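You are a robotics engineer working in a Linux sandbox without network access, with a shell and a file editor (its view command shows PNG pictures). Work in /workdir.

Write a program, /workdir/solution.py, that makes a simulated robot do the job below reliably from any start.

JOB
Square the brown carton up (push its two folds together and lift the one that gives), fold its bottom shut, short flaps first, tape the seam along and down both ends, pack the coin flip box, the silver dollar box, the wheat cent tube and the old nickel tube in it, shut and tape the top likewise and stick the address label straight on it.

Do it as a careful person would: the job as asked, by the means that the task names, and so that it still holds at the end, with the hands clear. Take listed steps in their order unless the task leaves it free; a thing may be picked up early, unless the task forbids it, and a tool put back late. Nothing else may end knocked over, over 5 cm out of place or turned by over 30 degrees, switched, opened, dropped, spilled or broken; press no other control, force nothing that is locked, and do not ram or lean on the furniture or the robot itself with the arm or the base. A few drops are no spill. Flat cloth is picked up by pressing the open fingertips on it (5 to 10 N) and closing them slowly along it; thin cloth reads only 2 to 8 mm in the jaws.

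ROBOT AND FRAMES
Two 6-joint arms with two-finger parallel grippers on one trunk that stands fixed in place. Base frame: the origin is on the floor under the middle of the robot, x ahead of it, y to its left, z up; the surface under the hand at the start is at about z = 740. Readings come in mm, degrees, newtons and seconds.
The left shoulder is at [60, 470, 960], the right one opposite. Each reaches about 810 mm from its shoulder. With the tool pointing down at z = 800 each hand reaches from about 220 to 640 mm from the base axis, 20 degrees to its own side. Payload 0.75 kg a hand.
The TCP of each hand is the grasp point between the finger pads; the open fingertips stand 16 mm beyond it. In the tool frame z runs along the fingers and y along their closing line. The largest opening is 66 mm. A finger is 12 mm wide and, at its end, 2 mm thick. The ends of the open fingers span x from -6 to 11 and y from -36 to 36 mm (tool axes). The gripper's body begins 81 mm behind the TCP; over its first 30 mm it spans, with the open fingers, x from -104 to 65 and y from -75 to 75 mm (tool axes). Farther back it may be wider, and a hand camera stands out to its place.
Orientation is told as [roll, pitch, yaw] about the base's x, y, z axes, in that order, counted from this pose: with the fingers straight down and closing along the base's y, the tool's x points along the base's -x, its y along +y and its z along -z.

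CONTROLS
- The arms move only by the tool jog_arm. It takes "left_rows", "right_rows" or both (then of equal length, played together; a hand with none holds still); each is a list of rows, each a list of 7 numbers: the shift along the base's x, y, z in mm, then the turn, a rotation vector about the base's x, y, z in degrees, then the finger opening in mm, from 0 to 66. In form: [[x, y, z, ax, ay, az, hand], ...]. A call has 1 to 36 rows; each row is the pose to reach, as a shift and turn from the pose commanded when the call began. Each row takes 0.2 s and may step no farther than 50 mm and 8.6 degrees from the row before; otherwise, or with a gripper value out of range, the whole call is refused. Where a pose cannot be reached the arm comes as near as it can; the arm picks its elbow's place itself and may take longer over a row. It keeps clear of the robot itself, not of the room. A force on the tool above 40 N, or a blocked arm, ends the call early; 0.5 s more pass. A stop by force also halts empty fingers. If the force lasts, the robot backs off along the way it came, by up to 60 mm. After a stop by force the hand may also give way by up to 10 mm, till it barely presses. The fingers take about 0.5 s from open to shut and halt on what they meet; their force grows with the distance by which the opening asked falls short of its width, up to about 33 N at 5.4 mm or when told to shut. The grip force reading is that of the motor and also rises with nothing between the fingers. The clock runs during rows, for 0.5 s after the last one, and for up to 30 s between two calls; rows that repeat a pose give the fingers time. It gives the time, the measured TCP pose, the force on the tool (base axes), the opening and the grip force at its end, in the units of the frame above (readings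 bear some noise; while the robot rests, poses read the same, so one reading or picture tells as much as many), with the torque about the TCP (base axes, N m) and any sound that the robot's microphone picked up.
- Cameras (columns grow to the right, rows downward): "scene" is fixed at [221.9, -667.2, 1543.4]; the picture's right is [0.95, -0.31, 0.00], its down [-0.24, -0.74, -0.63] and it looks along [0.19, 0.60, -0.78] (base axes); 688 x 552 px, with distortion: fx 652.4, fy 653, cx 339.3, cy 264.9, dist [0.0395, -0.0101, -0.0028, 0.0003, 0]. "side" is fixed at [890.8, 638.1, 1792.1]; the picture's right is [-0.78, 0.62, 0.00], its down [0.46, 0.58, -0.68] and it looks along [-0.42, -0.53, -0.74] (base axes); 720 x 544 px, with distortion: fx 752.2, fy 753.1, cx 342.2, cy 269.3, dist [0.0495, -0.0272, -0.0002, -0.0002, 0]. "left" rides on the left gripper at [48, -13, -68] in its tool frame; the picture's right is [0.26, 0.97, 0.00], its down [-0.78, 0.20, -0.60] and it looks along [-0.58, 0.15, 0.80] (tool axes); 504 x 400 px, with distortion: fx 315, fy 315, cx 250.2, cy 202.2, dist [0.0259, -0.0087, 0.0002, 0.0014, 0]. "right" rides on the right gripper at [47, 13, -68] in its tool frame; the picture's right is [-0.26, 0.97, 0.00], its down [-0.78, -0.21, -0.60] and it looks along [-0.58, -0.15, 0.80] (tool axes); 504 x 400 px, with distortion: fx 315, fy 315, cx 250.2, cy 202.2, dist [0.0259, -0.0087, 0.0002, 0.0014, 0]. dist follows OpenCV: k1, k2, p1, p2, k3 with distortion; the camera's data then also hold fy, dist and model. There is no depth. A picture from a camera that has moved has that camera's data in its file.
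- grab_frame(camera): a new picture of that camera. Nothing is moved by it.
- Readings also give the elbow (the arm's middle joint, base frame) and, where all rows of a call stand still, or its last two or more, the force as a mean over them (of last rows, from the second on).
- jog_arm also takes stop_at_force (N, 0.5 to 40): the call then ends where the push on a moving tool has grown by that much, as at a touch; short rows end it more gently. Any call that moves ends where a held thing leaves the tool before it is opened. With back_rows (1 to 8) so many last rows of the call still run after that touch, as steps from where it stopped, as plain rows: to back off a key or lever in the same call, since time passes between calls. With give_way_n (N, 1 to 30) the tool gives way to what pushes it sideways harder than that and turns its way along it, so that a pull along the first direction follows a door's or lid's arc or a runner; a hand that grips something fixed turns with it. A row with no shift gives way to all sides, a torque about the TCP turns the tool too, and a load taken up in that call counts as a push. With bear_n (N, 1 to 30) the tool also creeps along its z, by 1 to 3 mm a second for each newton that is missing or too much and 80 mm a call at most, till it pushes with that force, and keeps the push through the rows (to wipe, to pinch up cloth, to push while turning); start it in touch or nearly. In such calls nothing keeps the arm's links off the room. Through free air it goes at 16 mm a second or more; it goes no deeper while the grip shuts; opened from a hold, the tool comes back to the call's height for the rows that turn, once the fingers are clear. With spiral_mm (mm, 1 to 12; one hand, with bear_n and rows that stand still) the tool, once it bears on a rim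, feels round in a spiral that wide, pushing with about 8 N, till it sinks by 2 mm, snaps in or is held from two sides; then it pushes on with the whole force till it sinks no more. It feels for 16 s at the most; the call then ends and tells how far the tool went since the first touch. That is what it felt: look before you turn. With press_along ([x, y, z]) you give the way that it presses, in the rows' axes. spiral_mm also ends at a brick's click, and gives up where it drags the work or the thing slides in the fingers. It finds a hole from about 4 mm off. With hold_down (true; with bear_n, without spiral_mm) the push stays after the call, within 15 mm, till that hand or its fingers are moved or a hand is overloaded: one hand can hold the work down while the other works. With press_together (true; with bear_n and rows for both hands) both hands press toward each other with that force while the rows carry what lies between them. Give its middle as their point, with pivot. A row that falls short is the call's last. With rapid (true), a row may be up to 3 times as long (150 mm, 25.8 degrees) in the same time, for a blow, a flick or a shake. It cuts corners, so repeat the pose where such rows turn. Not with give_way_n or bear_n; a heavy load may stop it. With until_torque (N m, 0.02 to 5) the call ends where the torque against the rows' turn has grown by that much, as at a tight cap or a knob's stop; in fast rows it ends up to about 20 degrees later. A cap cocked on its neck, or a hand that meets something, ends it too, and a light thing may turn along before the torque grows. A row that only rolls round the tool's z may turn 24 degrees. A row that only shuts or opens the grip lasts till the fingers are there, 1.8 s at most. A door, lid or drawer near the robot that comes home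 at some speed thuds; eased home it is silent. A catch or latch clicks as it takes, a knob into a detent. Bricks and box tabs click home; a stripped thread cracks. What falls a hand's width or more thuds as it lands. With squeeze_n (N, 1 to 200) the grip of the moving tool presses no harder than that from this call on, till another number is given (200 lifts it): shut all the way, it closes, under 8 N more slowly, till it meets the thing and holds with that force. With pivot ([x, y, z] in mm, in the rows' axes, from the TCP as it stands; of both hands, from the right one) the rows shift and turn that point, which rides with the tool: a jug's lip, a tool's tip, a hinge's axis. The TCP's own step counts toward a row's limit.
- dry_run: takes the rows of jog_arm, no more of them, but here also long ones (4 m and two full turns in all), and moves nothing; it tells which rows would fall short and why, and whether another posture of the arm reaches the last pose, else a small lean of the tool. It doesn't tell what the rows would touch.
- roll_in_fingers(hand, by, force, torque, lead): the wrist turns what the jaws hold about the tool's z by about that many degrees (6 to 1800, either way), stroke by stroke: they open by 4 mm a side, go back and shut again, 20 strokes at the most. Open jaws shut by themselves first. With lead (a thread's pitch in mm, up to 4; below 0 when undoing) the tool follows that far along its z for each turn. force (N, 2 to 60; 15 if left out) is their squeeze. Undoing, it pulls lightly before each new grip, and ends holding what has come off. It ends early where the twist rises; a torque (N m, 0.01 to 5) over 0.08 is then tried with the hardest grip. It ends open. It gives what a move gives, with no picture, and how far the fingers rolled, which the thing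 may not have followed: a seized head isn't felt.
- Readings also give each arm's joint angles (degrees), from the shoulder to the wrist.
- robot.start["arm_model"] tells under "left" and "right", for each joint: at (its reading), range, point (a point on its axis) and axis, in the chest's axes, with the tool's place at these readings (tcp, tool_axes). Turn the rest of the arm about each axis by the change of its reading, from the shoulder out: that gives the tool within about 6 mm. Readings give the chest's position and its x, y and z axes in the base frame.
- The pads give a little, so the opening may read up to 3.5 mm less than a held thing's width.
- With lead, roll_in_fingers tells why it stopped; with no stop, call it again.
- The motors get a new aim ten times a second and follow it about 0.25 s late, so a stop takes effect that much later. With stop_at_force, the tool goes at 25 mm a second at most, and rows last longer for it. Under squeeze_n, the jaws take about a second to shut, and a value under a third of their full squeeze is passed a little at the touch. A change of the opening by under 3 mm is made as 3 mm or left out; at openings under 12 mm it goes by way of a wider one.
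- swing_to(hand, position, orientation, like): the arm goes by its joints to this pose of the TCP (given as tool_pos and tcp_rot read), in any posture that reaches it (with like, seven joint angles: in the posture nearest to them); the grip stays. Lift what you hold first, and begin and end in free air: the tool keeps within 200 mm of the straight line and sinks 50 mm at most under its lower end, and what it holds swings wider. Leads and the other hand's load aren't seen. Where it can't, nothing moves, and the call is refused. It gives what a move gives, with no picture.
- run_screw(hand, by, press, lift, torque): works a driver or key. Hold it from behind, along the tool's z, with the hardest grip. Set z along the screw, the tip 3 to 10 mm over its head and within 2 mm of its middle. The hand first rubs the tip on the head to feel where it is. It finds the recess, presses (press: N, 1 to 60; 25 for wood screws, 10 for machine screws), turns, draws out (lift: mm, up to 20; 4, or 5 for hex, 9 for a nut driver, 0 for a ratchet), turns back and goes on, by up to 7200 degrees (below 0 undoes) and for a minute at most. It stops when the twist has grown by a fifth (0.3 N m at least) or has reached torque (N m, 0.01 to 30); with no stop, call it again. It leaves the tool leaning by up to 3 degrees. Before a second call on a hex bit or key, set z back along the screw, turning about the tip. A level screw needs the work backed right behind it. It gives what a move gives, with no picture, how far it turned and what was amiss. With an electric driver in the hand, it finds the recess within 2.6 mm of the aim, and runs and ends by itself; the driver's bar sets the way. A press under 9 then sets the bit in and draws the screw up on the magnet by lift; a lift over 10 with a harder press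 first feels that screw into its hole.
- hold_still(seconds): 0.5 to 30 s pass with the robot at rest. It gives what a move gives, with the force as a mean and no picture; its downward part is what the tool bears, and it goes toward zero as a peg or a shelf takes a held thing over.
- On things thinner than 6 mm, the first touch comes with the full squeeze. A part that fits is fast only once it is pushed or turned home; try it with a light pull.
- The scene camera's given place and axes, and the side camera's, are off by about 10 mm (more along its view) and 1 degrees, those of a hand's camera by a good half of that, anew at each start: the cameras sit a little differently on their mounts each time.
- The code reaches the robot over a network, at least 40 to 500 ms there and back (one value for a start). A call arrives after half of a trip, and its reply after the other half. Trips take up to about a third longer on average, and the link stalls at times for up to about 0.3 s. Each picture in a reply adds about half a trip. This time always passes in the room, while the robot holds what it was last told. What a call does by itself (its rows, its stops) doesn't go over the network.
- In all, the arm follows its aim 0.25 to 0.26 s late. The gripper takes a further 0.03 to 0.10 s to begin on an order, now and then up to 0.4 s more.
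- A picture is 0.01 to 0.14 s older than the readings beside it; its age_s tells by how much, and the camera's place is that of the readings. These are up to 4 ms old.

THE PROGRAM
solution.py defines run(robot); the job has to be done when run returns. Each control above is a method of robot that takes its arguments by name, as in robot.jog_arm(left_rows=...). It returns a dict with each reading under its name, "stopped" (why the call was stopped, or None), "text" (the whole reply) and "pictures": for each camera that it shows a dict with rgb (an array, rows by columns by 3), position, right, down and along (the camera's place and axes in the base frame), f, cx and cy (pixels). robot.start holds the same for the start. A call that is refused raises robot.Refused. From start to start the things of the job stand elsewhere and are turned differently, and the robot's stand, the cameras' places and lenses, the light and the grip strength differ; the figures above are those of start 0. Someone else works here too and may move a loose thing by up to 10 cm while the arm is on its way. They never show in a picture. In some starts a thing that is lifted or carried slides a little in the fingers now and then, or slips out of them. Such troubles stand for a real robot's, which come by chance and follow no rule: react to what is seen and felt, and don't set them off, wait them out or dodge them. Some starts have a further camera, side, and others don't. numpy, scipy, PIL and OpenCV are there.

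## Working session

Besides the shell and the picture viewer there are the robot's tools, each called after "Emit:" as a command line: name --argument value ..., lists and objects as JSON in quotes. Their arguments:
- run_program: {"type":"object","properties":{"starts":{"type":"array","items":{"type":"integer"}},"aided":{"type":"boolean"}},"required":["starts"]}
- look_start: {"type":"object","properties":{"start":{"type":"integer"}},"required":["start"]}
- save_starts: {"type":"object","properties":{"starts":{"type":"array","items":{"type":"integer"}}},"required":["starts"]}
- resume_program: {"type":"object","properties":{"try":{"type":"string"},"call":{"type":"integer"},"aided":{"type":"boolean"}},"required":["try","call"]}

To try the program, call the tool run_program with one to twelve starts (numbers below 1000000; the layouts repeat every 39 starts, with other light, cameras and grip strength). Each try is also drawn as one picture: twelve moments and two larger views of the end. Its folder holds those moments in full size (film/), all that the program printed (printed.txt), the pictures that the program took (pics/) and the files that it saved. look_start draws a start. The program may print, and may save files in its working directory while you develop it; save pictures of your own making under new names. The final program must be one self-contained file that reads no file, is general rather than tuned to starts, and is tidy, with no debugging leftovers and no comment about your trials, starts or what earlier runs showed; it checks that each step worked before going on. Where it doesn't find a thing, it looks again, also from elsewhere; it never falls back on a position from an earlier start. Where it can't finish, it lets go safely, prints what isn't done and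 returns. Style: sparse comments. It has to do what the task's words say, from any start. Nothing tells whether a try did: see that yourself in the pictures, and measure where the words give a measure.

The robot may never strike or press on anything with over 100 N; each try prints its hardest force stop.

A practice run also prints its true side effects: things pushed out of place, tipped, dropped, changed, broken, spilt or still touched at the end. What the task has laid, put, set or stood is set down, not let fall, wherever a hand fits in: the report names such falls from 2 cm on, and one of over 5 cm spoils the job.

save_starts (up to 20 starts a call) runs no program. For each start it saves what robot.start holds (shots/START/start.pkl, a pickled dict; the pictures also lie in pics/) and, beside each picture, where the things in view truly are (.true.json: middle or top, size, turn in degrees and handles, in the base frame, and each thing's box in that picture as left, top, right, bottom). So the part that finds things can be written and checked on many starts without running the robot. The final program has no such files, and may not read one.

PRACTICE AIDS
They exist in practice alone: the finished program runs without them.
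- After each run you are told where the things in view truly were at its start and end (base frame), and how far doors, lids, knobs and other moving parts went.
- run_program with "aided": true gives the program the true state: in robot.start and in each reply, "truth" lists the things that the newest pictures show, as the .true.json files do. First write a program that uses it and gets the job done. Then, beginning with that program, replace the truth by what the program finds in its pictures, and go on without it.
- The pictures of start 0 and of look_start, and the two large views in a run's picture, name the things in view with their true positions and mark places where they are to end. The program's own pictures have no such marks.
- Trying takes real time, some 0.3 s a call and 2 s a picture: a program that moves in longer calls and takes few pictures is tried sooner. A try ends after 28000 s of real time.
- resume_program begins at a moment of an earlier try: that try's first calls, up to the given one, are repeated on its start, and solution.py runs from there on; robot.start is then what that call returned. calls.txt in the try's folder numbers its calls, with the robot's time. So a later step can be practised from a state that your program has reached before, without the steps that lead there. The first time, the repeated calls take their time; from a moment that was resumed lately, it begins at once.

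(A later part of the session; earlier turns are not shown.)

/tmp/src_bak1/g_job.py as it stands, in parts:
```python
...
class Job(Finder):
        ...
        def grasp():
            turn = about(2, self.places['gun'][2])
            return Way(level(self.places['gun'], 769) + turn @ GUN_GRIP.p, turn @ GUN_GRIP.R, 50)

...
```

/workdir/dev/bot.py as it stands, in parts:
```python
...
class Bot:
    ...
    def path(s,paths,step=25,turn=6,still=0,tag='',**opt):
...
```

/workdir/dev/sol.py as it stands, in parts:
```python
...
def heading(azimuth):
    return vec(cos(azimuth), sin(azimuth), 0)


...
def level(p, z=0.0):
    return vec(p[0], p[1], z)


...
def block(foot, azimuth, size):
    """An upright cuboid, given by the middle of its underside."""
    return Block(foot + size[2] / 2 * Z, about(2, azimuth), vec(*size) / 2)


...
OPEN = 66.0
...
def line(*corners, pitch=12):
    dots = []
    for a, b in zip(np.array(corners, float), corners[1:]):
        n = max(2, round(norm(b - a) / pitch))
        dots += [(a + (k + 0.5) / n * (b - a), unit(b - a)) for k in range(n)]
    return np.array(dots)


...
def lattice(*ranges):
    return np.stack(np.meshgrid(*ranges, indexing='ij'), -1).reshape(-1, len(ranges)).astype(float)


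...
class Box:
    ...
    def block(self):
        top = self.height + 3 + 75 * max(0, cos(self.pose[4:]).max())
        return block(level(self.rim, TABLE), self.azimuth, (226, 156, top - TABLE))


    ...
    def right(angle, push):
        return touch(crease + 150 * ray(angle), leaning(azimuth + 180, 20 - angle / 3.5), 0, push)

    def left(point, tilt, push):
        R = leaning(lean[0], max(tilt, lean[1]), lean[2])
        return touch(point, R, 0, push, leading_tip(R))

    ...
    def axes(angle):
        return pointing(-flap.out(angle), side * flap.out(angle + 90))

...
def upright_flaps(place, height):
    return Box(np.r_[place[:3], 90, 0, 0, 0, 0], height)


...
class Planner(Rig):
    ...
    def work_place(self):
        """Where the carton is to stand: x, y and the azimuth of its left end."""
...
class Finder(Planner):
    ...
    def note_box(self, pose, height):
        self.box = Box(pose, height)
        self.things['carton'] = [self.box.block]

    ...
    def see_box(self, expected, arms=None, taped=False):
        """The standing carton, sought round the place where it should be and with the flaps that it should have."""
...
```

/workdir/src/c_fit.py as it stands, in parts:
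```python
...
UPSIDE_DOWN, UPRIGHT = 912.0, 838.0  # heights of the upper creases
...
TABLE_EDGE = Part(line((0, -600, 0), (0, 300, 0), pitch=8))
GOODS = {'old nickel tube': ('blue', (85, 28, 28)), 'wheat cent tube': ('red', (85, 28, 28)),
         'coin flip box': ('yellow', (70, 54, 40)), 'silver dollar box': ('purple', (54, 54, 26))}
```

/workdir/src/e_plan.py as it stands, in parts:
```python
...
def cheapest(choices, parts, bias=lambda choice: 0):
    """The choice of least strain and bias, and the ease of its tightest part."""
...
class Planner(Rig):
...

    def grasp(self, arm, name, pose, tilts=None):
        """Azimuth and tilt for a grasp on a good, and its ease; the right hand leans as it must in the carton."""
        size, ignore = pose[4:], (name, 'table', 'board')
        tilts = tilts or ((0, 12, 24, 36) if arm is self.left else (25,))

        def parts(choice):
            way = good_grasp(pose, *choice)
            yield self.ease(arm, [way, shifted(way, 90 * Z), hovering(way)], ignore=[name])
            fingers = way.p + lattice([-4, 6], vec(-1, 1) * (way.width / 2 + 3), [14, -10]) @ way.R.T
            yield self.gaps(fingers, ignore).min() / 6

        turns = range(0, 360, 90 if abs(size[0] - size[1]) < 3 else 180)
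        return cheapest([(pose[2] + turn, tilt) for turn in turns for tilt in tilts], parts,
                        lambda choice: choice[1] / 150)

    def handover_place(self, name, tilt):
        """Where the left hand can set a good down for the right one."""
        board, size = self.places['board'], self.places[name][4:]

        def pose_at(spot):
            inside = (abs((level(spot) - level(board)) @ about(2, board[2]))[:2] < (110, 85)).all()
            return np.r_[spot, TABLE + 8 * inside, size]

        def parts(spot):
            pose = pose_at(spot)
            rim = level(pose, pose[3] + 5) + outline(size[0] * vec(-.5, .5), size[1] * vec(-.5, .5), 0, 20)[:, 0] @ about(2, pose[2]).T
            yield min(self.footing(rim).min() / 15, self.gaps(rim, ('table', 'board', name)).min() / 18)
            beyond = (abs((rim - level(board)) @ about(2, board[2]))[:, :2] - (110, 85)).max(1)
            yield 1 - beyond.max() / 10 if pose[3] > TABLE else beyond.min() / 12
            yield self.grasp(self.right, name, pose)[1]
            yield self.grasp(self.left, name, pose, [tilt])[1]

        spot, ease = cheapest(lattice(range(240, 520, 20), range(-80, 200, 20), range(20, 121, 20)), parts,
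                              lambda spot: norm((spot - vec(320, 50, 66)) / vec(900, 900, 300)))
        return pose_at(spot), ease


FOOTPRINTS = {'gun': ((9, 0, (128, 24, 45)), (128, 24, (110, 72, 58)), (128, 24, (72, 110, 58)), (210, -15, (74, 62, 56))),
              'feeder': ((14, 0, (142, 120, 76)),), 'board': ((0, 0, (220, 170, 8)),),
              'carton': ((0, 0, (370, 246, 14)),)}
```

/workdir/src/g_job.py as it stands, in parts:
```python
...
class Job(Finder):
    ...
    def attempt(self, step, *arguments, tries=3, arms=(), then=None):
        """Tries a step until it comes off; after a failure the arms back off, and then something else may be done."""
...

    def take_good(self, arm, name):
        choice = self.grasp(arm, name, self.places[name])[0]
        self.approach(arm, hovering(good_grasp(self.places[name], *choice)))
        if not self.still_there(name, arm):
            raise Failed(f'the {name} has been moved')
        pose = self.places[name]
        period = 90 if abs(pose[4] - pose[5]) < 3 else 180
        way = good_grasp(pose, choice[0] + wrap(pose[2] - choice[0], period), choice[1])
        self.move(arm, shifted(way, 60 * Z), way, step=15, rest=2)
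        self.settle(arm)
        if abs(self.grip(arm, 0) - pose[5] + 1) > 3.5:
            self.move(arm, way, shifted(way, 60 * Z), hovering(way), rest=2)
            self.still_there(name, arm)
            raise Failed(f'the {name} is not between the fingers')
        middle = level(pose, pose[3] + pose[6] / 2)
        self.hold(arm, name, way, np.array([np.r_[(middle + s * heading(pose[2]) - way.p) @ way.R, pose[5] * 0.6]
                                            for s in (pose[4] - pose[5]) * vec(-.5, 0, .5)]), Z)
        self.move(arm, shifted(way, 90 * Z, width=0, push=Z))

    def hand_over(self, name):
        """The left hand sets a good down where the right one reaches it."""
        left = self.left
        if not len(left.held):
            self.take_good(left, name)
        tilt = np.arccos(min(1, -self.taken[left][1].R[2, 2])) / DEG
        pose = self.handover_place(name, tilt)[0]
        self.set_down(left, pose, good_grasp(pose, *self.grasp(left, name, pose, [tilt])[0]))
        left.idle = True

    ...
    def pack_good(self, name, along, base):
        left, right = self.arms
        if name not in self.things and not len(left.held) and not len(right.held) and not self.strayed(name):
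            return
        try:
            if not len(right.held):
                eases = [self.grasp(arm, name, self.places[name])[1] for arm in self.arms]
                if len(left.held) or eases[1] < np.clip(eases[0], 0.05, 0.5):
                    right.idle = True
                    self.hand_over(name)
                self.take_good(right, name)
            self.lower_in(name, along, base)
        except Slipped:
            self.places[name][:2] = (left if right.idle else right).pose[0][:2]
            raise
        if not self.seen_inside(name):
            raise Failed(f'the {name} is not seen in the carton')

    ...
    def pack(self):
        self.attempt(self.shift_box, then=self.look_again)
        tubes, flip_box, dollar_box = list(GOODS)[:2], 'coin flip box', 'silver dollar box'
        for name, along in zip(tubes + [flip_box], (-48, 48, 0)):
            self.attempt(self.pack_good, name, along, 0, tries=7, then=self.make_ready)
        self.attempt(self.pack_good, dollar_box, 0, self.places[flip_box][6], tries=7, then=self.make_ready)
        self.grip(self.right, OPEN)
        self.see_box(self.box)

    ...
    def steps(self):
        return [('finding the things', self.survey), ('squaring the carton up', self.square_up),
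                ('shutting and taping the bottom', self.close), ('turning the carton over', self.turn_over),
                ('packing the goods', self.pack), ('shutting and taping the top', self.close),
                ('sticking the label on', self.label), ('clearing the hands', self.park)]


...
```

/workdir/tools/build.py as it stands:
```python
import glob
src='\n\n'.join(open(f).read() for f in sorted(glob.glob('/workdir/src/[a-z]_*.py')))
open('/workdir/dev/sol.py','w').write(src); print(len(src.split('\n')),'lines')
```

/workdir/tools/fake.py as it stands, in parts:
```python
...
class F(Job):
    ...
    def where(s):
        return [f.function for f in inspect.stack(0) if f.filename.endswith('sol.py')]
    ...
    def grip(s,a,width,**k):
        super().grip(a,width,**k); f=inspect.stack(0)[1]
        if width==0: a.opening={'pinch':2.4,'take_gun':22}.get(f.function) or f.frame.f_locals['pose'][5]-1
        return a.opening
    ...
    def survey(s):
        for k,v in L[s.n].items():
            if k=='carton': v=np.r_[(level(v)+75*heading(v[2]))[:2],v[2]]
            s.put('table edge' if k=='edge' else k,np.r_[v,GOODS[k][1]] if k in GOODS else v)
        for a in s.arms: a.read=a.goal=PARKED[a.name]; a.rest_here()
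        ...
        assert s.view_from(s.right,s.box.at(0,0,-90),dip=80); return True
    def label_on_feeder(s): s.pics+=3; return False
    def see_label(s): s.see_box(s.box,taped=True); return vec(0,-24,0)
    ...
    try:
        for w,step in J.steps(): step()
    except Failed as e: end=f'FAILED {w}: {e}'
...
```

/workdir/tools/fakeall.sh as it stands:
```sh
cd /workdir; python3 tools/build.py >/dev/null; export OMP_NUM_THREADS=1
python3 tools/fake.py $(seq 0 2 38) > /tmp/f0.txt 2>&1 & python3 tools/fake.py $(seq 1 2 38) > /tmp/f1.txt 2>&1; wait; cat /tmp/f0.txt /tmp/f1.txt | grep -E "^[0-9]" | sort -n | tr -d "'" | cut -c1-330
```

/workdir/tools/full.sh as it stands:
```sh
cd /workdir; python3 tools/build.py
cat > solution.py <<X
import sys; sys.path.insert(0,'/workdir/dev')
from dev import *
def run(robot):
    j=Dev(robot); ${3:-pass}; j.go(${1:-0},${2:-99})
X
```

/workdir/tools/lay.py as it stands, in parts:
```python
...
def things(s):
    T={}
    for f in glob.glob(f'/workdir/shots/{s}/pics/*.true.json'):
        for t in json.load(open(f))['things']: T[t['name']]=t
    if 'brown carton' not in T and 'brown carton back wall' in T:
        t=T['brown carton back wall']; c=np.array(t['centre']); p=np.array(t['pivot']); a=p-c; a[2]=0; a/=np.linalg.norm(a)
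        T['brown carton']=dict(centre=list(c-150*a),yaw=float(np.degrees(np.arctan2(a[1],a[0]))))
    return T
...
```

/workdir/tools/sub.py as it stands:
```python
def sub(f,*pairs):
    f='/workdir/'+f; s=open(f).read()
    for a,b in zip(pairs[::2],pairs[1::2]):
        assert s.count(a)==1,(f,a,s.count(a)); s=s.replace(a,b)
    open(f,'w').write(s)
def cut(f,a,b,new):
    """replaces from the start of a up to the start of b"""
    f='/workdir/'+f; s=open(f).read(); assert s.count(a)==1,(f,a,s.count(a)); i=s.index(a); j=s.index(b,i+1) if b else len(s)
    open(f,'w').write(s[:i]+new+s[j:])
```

```bash
cd /workdir; python3 - <<'E'
import sys; sys.path.insert(0,'tools')
from sub import *
cut('src/c_fit.py',"GOODS = {'old nickel","","""GOODS = {'coin flip box': ('yellow', (70, 54, 40)), 'silver dollar box': ('purple', (54, 54, 26)),
         'wheat cent tube': ('red', (85, 28, 28)), 'old nickel tube': ('blue', (85, 28, 28))}
""")
cut('src/g_job.py',"        tubes, flip_box, dollar_box","        self.grip(self.right, OPEN)\n        self.see_box(self.box)","""        piles = {43: 0, -43: 0}
        for name in GOODS:
            along = min(piles, key=piles.get)
            self.attempt(self.pack_good, name, along, piles[along], tries=7, then=self.make_ready)
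            piles[along] += self.places[name][6]
""")
sub('tools/fake.py',"    def label_on_feeder(s)","""    def take_good(s,arm,name):
        c,e=s.grasp(arm,name,s.places[name]); s.log.append(f'{name[:4]}.{arm.name[0]}{e:.2f}') if e<.5 else 0; super().take_good(arm,name)
    def handover_place(s,name,tilt):
        r=super().handover_place(name,tilt); s.log.append(f'{name[:4]}.ho{r[1]:.2f}') if r[1]<.4 else 0; return r
    def label_on_feeder(s)""","np.r_[v,GOODS[k][1]] if k in GOODS else v)","np.r_[v,GOODS[k][1]] if k in GOODS else np.r_[v,1] if k=='gun' else v)",
"        for w,step in J.steps(): step()","""        if os.environ.get('PACK'): J.survey(); J.place=J.work_place()[0]; J.lean=0; J.note_box(upright_flaps(J.place,UPRIGHT).pose,UPRIGHT); J.pack()
        for w,step in J.steps()*(not os.environ.get('PACK')): step()""")
E
time PACK=1 sh tools/fakeall.sh
```

```text
0 ok 209 [ 428. -156.  127.] 0 0 {}
1 ok 236 [ 443. -186.  127.] 0 0 {} coin.ho-0.28 silv.ho-0.02 silv.r0.49 whea.l0.30
2 ok 190 [ 443. -186.  127.] 0 0 {}
3 ok 163 [ 413. -186.  127.] 0 0 {}
4 ok 156 [ 428. -156.  127.] 0 0 {}
5 ok 211 [ 428. -156.  127.] 0 0 {} coin.ho-0.04
6 ok 208 [ 428. -156.  127.] 0 0 {}
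7 ok 196 [ 428. -171.  122.] 0 0 {}
8 ok 224 [ 428. -156.  127.] 0 0 {}
9 ok 163 [ 428. -171.  122.] 0 0 {}
10 ok 208 [ 428. -156.  127.] 0 0 {}
11 ok 228 [ 413. -171.  122.] 0 0 {}
12 ok 228 [ 443. -171.  127.] 0 0 {} coin.ho-0.28 coin.r0.46 silv.ho-0.28 whea.l0.33
13 ok 180 [ 428. -156.  127.] 0 0 {}
14 ok 208 [ 428. -156.  127.] 0 0 {}
15 ok 208 [ 428. -156.  127.] 0 0 {}
16 ok 192 [ 413. -186.  127.] 0 0 {take_good>carton.rT: -4}
17 ok 185 [ 368. -201.  117.] 0 0 {}
18 ok 208 [ 428. -156.  127.] 0 0 {}
19 ok 237 [ 428. -156.  127.] 0 0 {}
20 ok 231 [ 443. -156.  127.] 0 0 {}
21 ok 208 [ 428. -156.  127.] 0 0 {}
22 ok 213 [ 443. -156.  127.] 0 0 {}
23 ok 208 [ 428. -156.  127.] 0 0 {}
24 ok 174 [ 413. -186.  122.] 0 0 {}
25 ok 183 [ 383. -186.  122.] 0 0 {}
26 ok 212 [ 428. -156.  127.] 0 0 {}
27 ok 226 [ 398. -186.  122.] 0 0 {}
28 ok 226 [ 428. -156.  127.] 0 0 {}
29 ok 207 [ 428. -156.  127.] 0 0 {}
30 ok 183 [ 428. -156.  127.] 0 0 {}
31 ok 208 [ 428. -156.  127.] 0 0 {}
32 ok 246 [ 428. -156.  127.] 0 0 {}
33 ok 221 [ 428. -156.  127.] 0 0 {}
34 ok 217 [ 428. -141.  127.] 0 0 {}
35 ok 216 [ 428. -141.  132.] 0 0 {}
36 ok 215 [ 428. -156.  127.] 0 0 {}
37 ok 221 [ 428. -156.  127.] 0 0 {}
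38 ok 219 [ 428. -141.  127.] 0 0 {}
real	2m44.741s
user	5m12.842s
sys	0m0.945s
```

```bash
cd /tmp; cat > /tmp/t5.py <<'E'
import sys; sys.argv=sys.argv[:1]+['-1']
src=open('/workdir/tools/fake.py').read().split('for n in map(int')[0]
exec(src)
ims=[]
for n in (1,5,12):
    J=F(n); J.survey(); J.place=J.work_place()[0]; J.note_box(upright_flaps(J.place,UPRIGHT).pose,UPRIGHT)
    im=np.full((500,500,3),255,np.uint8)
    def px(p): return (int(250+50-p[1]*.8),int(500-(p[0]-100)*.8))
    def draw(b,c):
        P=[b.centre+b.axes@(b.half*(i,k,0)) for i,k in((1,1),(1,-1),(-1,-1),(-1,1))]
        cv2.polylines(im,[np.array([px(p) for p in P])],True,c,1)
    for k,bs in J.things.items():
        if k not in('table',):
            for b in bs: draw(b,(0,0,0))
    e=J.places['table edge']; cv2.line(im,px(level(e)+400*heading(e[2]+90)),px(level(e)-400*heading(e[2]+90)),(0,128,0))
    name='coin flip box'; eases=[J.grasp(a,name,J.places[name]) for a in J.arms]; print(n,J.places[name],eases)
    del J.things[name]
    pose,ease=J.handover_place(name,eases[0][0][1]); print(pose,ease,J.grasp(J.right,name,pose),J.grasp(J.left,name,pose,[eases[0][0][1]]))
    draw(block(level(pose,740),pose[2],pose[4:]),(0,0,255)); draw(block(level(J.places[name],740),J.places[name][2],pose[4:]),(255,0,0)); ims.append(im)
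cv2.imwrite('/workdir/v/a.jpg',np.hstack(ims))
E
python3 /tmp/t5.py
```

```text
1 [431. 148.  77. 748.  70.  54.  40.] [((np.float64(77.0), 0), 1), ((np.float64(77.0), 25), -1)]
[420.  60.  20. 748.  70.  54.  40.] -0.2777777777777778 ((np.float64(20.0), 25), np.float64(0.7598703740160269)) ((np.float64(20.0), 0), 1)
5 [473.1 115.5 -88.  748.   70.   54.   40. ] [((np.float64(-88.0), 0), np.float64(0.9)), ((np.float64(-88.0), 25), -1)]
[340.  20.  20. 740.  70.  54.  40.] -0.03912152996528988 ((np.float64(20.0), 25), np.float64(0.5128073322474378)) ((np.float64(200.0), 0), np.float64(-0.03912152996528988))
12 [395.  177.7 101.  748.   70.   54.   40. ] [((np.float64(101.0), 0), 1), ((np.float64(101.0), 25), -1)]
[420.  80.  80. 748.  70.  54.  40.] -0.2777777777777778 ((np.float64(80.0), 25), np.float64(0.4557706817813152)) ((np.float64(80.0), 0), 1)
```

View /workdir/v/a.jpg

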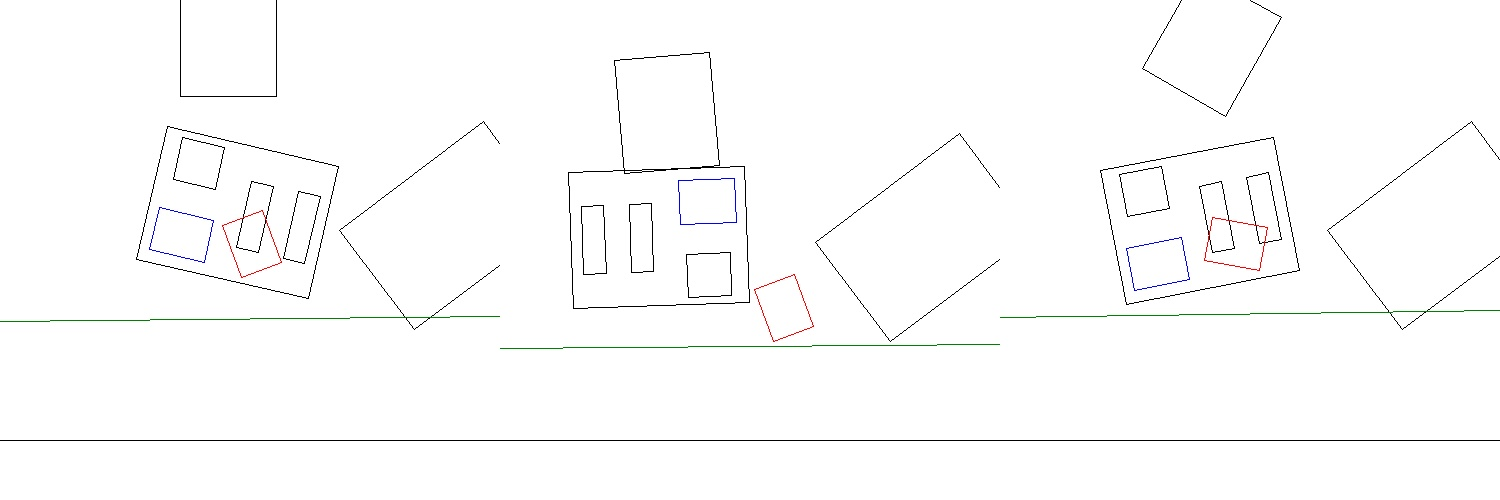

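```bash
cd /workdir; python3 - <<'E'
import sys; sys.path.insert(0,'tools')
from sub import *
sub('src/e_plan.py',"lattice(range(240, 520, 20), range(-80, 200, 20), range(20, 121, 20))","lattice(range(240, 571, 15), range(-85, 200, 15), range(0, 121, 20))")
E
python3 tools/build.py; cd /tmp; cat > /tmp/t5.py <<'E'
import sys; sys.argv=sys.argv[:1]+['-1']
src=open('/workdir/tools/fake.py').read().split('for n in map(int')[0]
exec(src)
for n in (1,5,12):
    J=F(n); J.survey(); J.place=J.work_place()[0]; J.note_box(upright_flaps(J.place,UPRIGHT).pose,UPRIGHT)
    for name in list(GOODS)[:2]:
        del J.things[name]
        for tilt in (0,12,24,36):
            t=time.time(); pose,ease=J.handover_place(name,tilt); print(n,name,tilt,'%.2f'%J.grasp(J.left,name,J.places[name],[tilt])[1],pose[:4],'%.2f'%ease,'t%.1f'%(time.time()-t))
E
python3 /tmp/t5.py
```

```text
2409 lines
1 coin flip box 0 1.00 [405.  50.  40. 748.] -0.28 t3.1
1 coin flip box 12 1.00 [405.  50.  40. 748.] -0.28 t2.6
1 coin flip box 24 1.00 [405.  50.  40. 748.] -0.28 t3.0
1 coin flip box 36 1.00 [420.  50.  20. 748.] -0.28 t2.7
1 silver dollar box 0 0.78 [405. 110.  60. 748.] 0.11 t2.0
1 silver dollar box 12 1.00 [405. 110.  60. 748.] 0.11 t2.1
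1 silver dollar box 24 1.00 [405. 110.  60. 748.] 0.11 t1.5
1 silver dollar box 36 1.00 [405. 110.  60. 748.] 0.11 t1.6
5 coin flip box 0 0.90 [345.  20.   0. 740.] 0.13 t2.3
5 coin flip box 12 0.95 [345.  20.   0. 740.] 0.35 t1.9
5 coin flip box 24 0.81 [345.  20.   0. 740.] 1.00 t1.2
5 coin flip box 36 0.49 [345.  20.   0. 740.] 1.00 t1.3
5 silver dollar box 0 1.00 [375.  95.  80. 748.] 0.91 t0.3
5 silver dollar box 12 1.00 [375.  95.  80. 748.] 0.91 t0.4
5 silver dollar box 24 1.00 [345.  20.  80. 740.] 1.00 t0.1
5 silver dollar box 36 1.00 [345.  20.  80. 740.] 1.00 t0.1
12 coin flip box 0 1.00 [405.  80.  60. 748.] -0.28 t2.7
12 coin flip box 12 1.00 [420.  80.  60. 748.] -0.28 t2.8
12 coin flip box 24 1.00 [420.  80.  60. 748.] -0.28 t3.2
12 coin flip box 36 1.00 [405.  95.  40. 748.] -0.28 t3.7
12 silver dollar box 0 1.00 [405.  80.  60. 748.] -0.28 t3.5
12 silver dollar box 12 1.00 [420.  80.  80. 748.] -0.28 t4.1
12 silver dollar box 24 1.00 [420.  80.  80. 748.] -0.28 t2.9
12 silver dollar box 36 1.00 [405.  95.  40. 748.] -0.28 t3.5
```

```bash
cd /workdir; python3 - <<'E'
import sys; sys.path.insert(0,'tools')
from sub import *
sub('src/e_plan.py',"""        return pose_at(spot), ease
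""","""        return pose_at(spot), ease

    def fetching(self, name):
        \"\"\"How the left hand leans if it is to fetch a good for the right one, else None; and the ease of fetching it.\"\"\"
        def parts(tilt):
            yield self.grasp(self.left, name, self.places[name], tilt)[1]
            yield self.handover_place(name, tilt)[1]

        direct = None, self.grasp(self.right, name, self.places[name])[1]
        if direct[1] >= 0.5:
            return direct
        passed = cheapest((0, 12, 24, 36), parts, lambda tilt: tilt / 150)
        return direct if direct[1] >= max(passed[1], 0.05) else passed

    def packing(self):
        \"\"\"For each good in turn: its place along the carton and what it lies on.

        The boxes come first, unless the tubes leave no room for passing them from hand to hand.\"\"\"
        flip, dollar, wheat, nickel = GOODS
        ease, kept = self.fetching(flip)[1], self.things.pop(flip)
        roomy = ease > 0.45 and self.fetching(dollar)[1] > 0.45
        self.things[flip] = kept
        if roomy:
            return (flip, 43, None), (dollar, -43, None), (wheat, -43, dollar), (nickel, 43, flip)
        return (nickel, -48, None), (wheat, 48, None), (flip, 0, None), (dollar, 0, flip)
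""","def grasp(self, arm, name, pose, tilts=None):","def grasp(self, arm, name, pose, tilt=None):",
"tilts = tilts or ((0, 12, 24, 36) if arm is self.left else (25,))","tilts = [25] if arm is self.right else (0, 12, 24, 36) if tilt is None else [tilt]",
"self.grasp(self.left, name, pose, [tilt])[1]","self.grasp(self.left, name, pose, tilt)[1]")
cut('src/g_job.py',"        piles = {43","        self.grip(self.right, OPEN)\n        self.see_box(self.box)","""        for name, along, under in self.packing():
            self.attempt(self.pack_good, name, along, self.places[under][6] if under else 0, tries=7, then=self.make_ready)
""")
sub('src/g_job.py',"""    def take_good(self, arm, name):
        choice = self.grasp(arm, name, self.places[name])[0]""","""    def take_good(self, arm, name, tilt=None):
        choice = self.grasp(arm, name, self.places[name], tilt)[0]""",
"def hand_over(self, name):","def hand_over(self, name, tilt):","self.take_good(left, name)","self.take_good(left, name, tilt)","pose, [tilt])[0]))","pose, tilt)[0]))",
"""                eases = [self.grasp(arm, name, self.places[name])[1] for arm in self.arms]
                if len(left.held) or eases[1] < np.clip(eases[0], 0.05, 0.5):
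                    right.idle = True
                    self.hand_over(name)""","""                tilt = self.fetching(name)[0]
                if len(left.held) or tilt is not None:
                    right.idle = True
                    self.hand_over(name, tilt)""")
sub('tools/fake.py',"""    def take_good(s,arm,name):
        c,e=s.grasp(arm,name,s.places[name]); s.log.append(f'{name[:4]}.{arm.name[0]}{e:.2f}') if e<.5 else 0; super().take_good(arm,name)""",
"""    def take_good(s,arm,name,tilt=None):
        c,e=s.grasp(arm,name,s.places[name],tilt); s.log.append(f'{name[:4]}.{arm.name[0]}{tilt or ""}'+f'={e:.2f}'*bool(e<.5)); super().take_good(arm,name,tilt)""","if r[1]<.4 else 0","if r[1]<.5 and 'hand_over' in s.where() else 0")
E
time PACK=1 sh tools/fakeall.sh
```

```text
0 ok 210 [ 428. -156.  127.] 0 0 {} coin.l coin.r silv.l silv.r whea.l whea.r old .l old .r
1 ok 243 [ 443. -186.  127.] 0 0 {} old .l old .r whea.l36=0.30 whea.r coin.l coin.r silv.l silv.r
2 ok 189 [ 443. -186.  127.] 0 0 {} coin.l coin.r silv.l silv.r whea.l36 whea.r old .r
3 ok 163 [ 413. -186.  127.] 0 0 {} coin.l coin.r silv.l silv.r whea.r old .r
4 ok 156 [ 428. -156.  127.] 0 0 {} coin.r silv.r whea.l whea.r old .l old .r
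5 ok 209 [ 428. -156.  127.] 0 0 {} coin.l24 coin.r silv.l silv.r whea.l whea.r old .l old .r
6 ok 209 [ 428. -156.  127.] 0 0 {} coin.l coin.r silv.l silv.r whea.l whea.r old .l old .r
7 ok 188 [ 428. -171.  122.] 0 0 {} coin.l coin.r silv.l silv.r whea.r old .l old .r
8 ok 218 [ 428. -156.  127.] 0 0 {} coin.l coin.r silv.l silv.r whea.l whea.r old .l old .r
9 ok 167 [ 428. -171.  122.] 0 0 {} coin.l coin.r silv.l36 silv.r whea.r old .r
10 ok 208 [ 428. -156.  127.] 0 0 {} coin.l coin.r silv.l silv.r whea.l whea.r old .l old .r
11 ok 228 [ 413. -171.  122.] 0 0 {} coin.l coin.r silv.l silv.r whea.l whea.r old .l old .r
12 ok 226 [ 443. -171.  127.] 0 0 {} old .l old .r whea.l=0.33 whea.r coin.l coin.r silv.l silv.r
13 ok 181 [ 428. -156.  127.] 0 0 {} coin.l coin.r silv.r whea.l whea.r old .l old .r
14 ok 209 [ 428. -156.  127.] 0 0 {} coin.l coin.r silv.l silv.r whea.l whea.r old .l old .r
15 ok 209 [ 428. -156.  127.] 0 0 {} coin.l coin.r silv.l silv.r whea.l whea.r old .l old .r
16 ok 192 [ 413. -186.  127.] 0 0 {take_good>carton.rT: -4} coin.l coin.r silv.l silv.r whea.r old .l old .r
17 ok 185 [ 368. -201.  117.] 0 0 {} coin.l coin.r silv.r whea.l whea.r old .l old .r
18 ok 208 [ 428. -156.  127.] 0 0 {} coin.l coin.r silv.l silv.r whea.l whea.r old .l old .r
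19 ok 233 [ 428. -156.  127.] 0 0 {} coin.l coin.r silv.l silv.r whea.l whea.r old .l old .r
20 ok 231 [ 443. -156.  127.] 0 0 {} coin.l coin.r silv.l silv.r whea.l24 whea.r old .l old .r
21 ok 208 [ 428. -156.  127.] 0 0 {} coin.l coin.r silv.l silv.r whea.l whea.r old .l old .r
22 ok 213 [ 443. -156.  127.] 0 0 {} coin.l coin.r silv.l silv.r whea.l whea.r old .l old .r
23 ok 208 [ 428. -156.  127.] 0 0 {} coin.l coin.r silv.l silv.r whea.l whea.r old .l old .r
24 ok 174 [ 413. -186.  122.] 0 0 {} coin.l coin.r silv.l silv.r whea.r old .r
25 ok 183 [ 383. -186.  122.] 0 0 {} coin.l coin.r silv.r whea.l whea.r old .l old .r
26 ok 211 [ 428. -156.  127.] 0 0 {} coin.l coin.r silv.l silv.r whea.l whea.r old .l old .r
27 ok 226 [ 398. -186.  122.] 0 0 {} coin.l coin.r silv.l silv.r whea.l whea.r old .l old .r
28 ok 220 [ 428. -156.  127.] 0 0 {} coin.l coin.r silv.l silv.r whea.l whea.r old .l old .r
29 ok 206 [ 428. -156.  127.] 0 0 {} coin.l coin.r silv.l silv.r whea.r old .l old .r
30 ok 183 [ 428. -156.  127.] 0 0 {} coin.l coin.r silv.r whea.l whea.r old .l old .r
31 ok 209 [ 428. -156.  127.] 0 0 {} coin.l coin.r silv.l silv.r whea.l whea.r old .l old .r
32 ok 239 [ 428. -156.  127.] 0 0 {} coin.l coin.r silv.l silv.r whea.l whea.r old .l old .r
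33 ok 220 [ 428. -156.  127.] 0 0 {} coin.l coin.r silv.l silv.r whea.l whea.r old .l old .r
34 ok 223 [ 428. -141.  127.] 0 0 {} coin.l coin.r silv.l silv.r whea.l whea.r old .l old .r
35 ok 216 [ 428. -141.  132.] 0 0 {} coin.l coin.r silv.l silv.r whea.l whea.r old .l old .r
36 ok 212 [ 428. -156.  127.] 0 0 {} coin.l coin.r silv.l silv.r whea.l whea.r old .l old .r
37 ok 221 [ 428. -156.  127.] 0 0 {} coin.l coin.r silv.l silv.r whea.l whea.r old .l old .r
38 ok 220 [ 428. -141.  127.] 0 0 {} coin.l coin.r silv.l silv.r whea.l whea.r old .l old .r
real	3m56.488s
user	6m41.001s
sys	0m0.706s
```

```bash
cd /workdir; sed -i 's|passed = cheapest((0, 12, 24, 36), parts, lambda tilt: tilt / 150)|passed = cheapest((0, 12, 24, 36), parts, lambda tilt: tilt / 80)|' src/e_plan.py; sh tools/full.sh; python3 tools/fake.py 31 & PACK=1 python3 tools/fake.py 2 9; wait
```

```text
2430 lines
2 ok 189 [ 443. -186.  127.] 0 0 {} coin.l coin.r silv.l silv.r whea.l36 whea.r old .r
31 ok 934 [ 428. -156.  127.] 0 (array([15., 18., 42.]), 0.86) {'view_from>carton.lT': -22} cos0.57 coin.l coin.r silv.l silv.r whea.l whea.r old .l old .r cos0.59
9 ok 167 [ 428. -171.  122.] 0 0 {} coin.l coin.r silv.l36 silv.r whea.r old .r
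```

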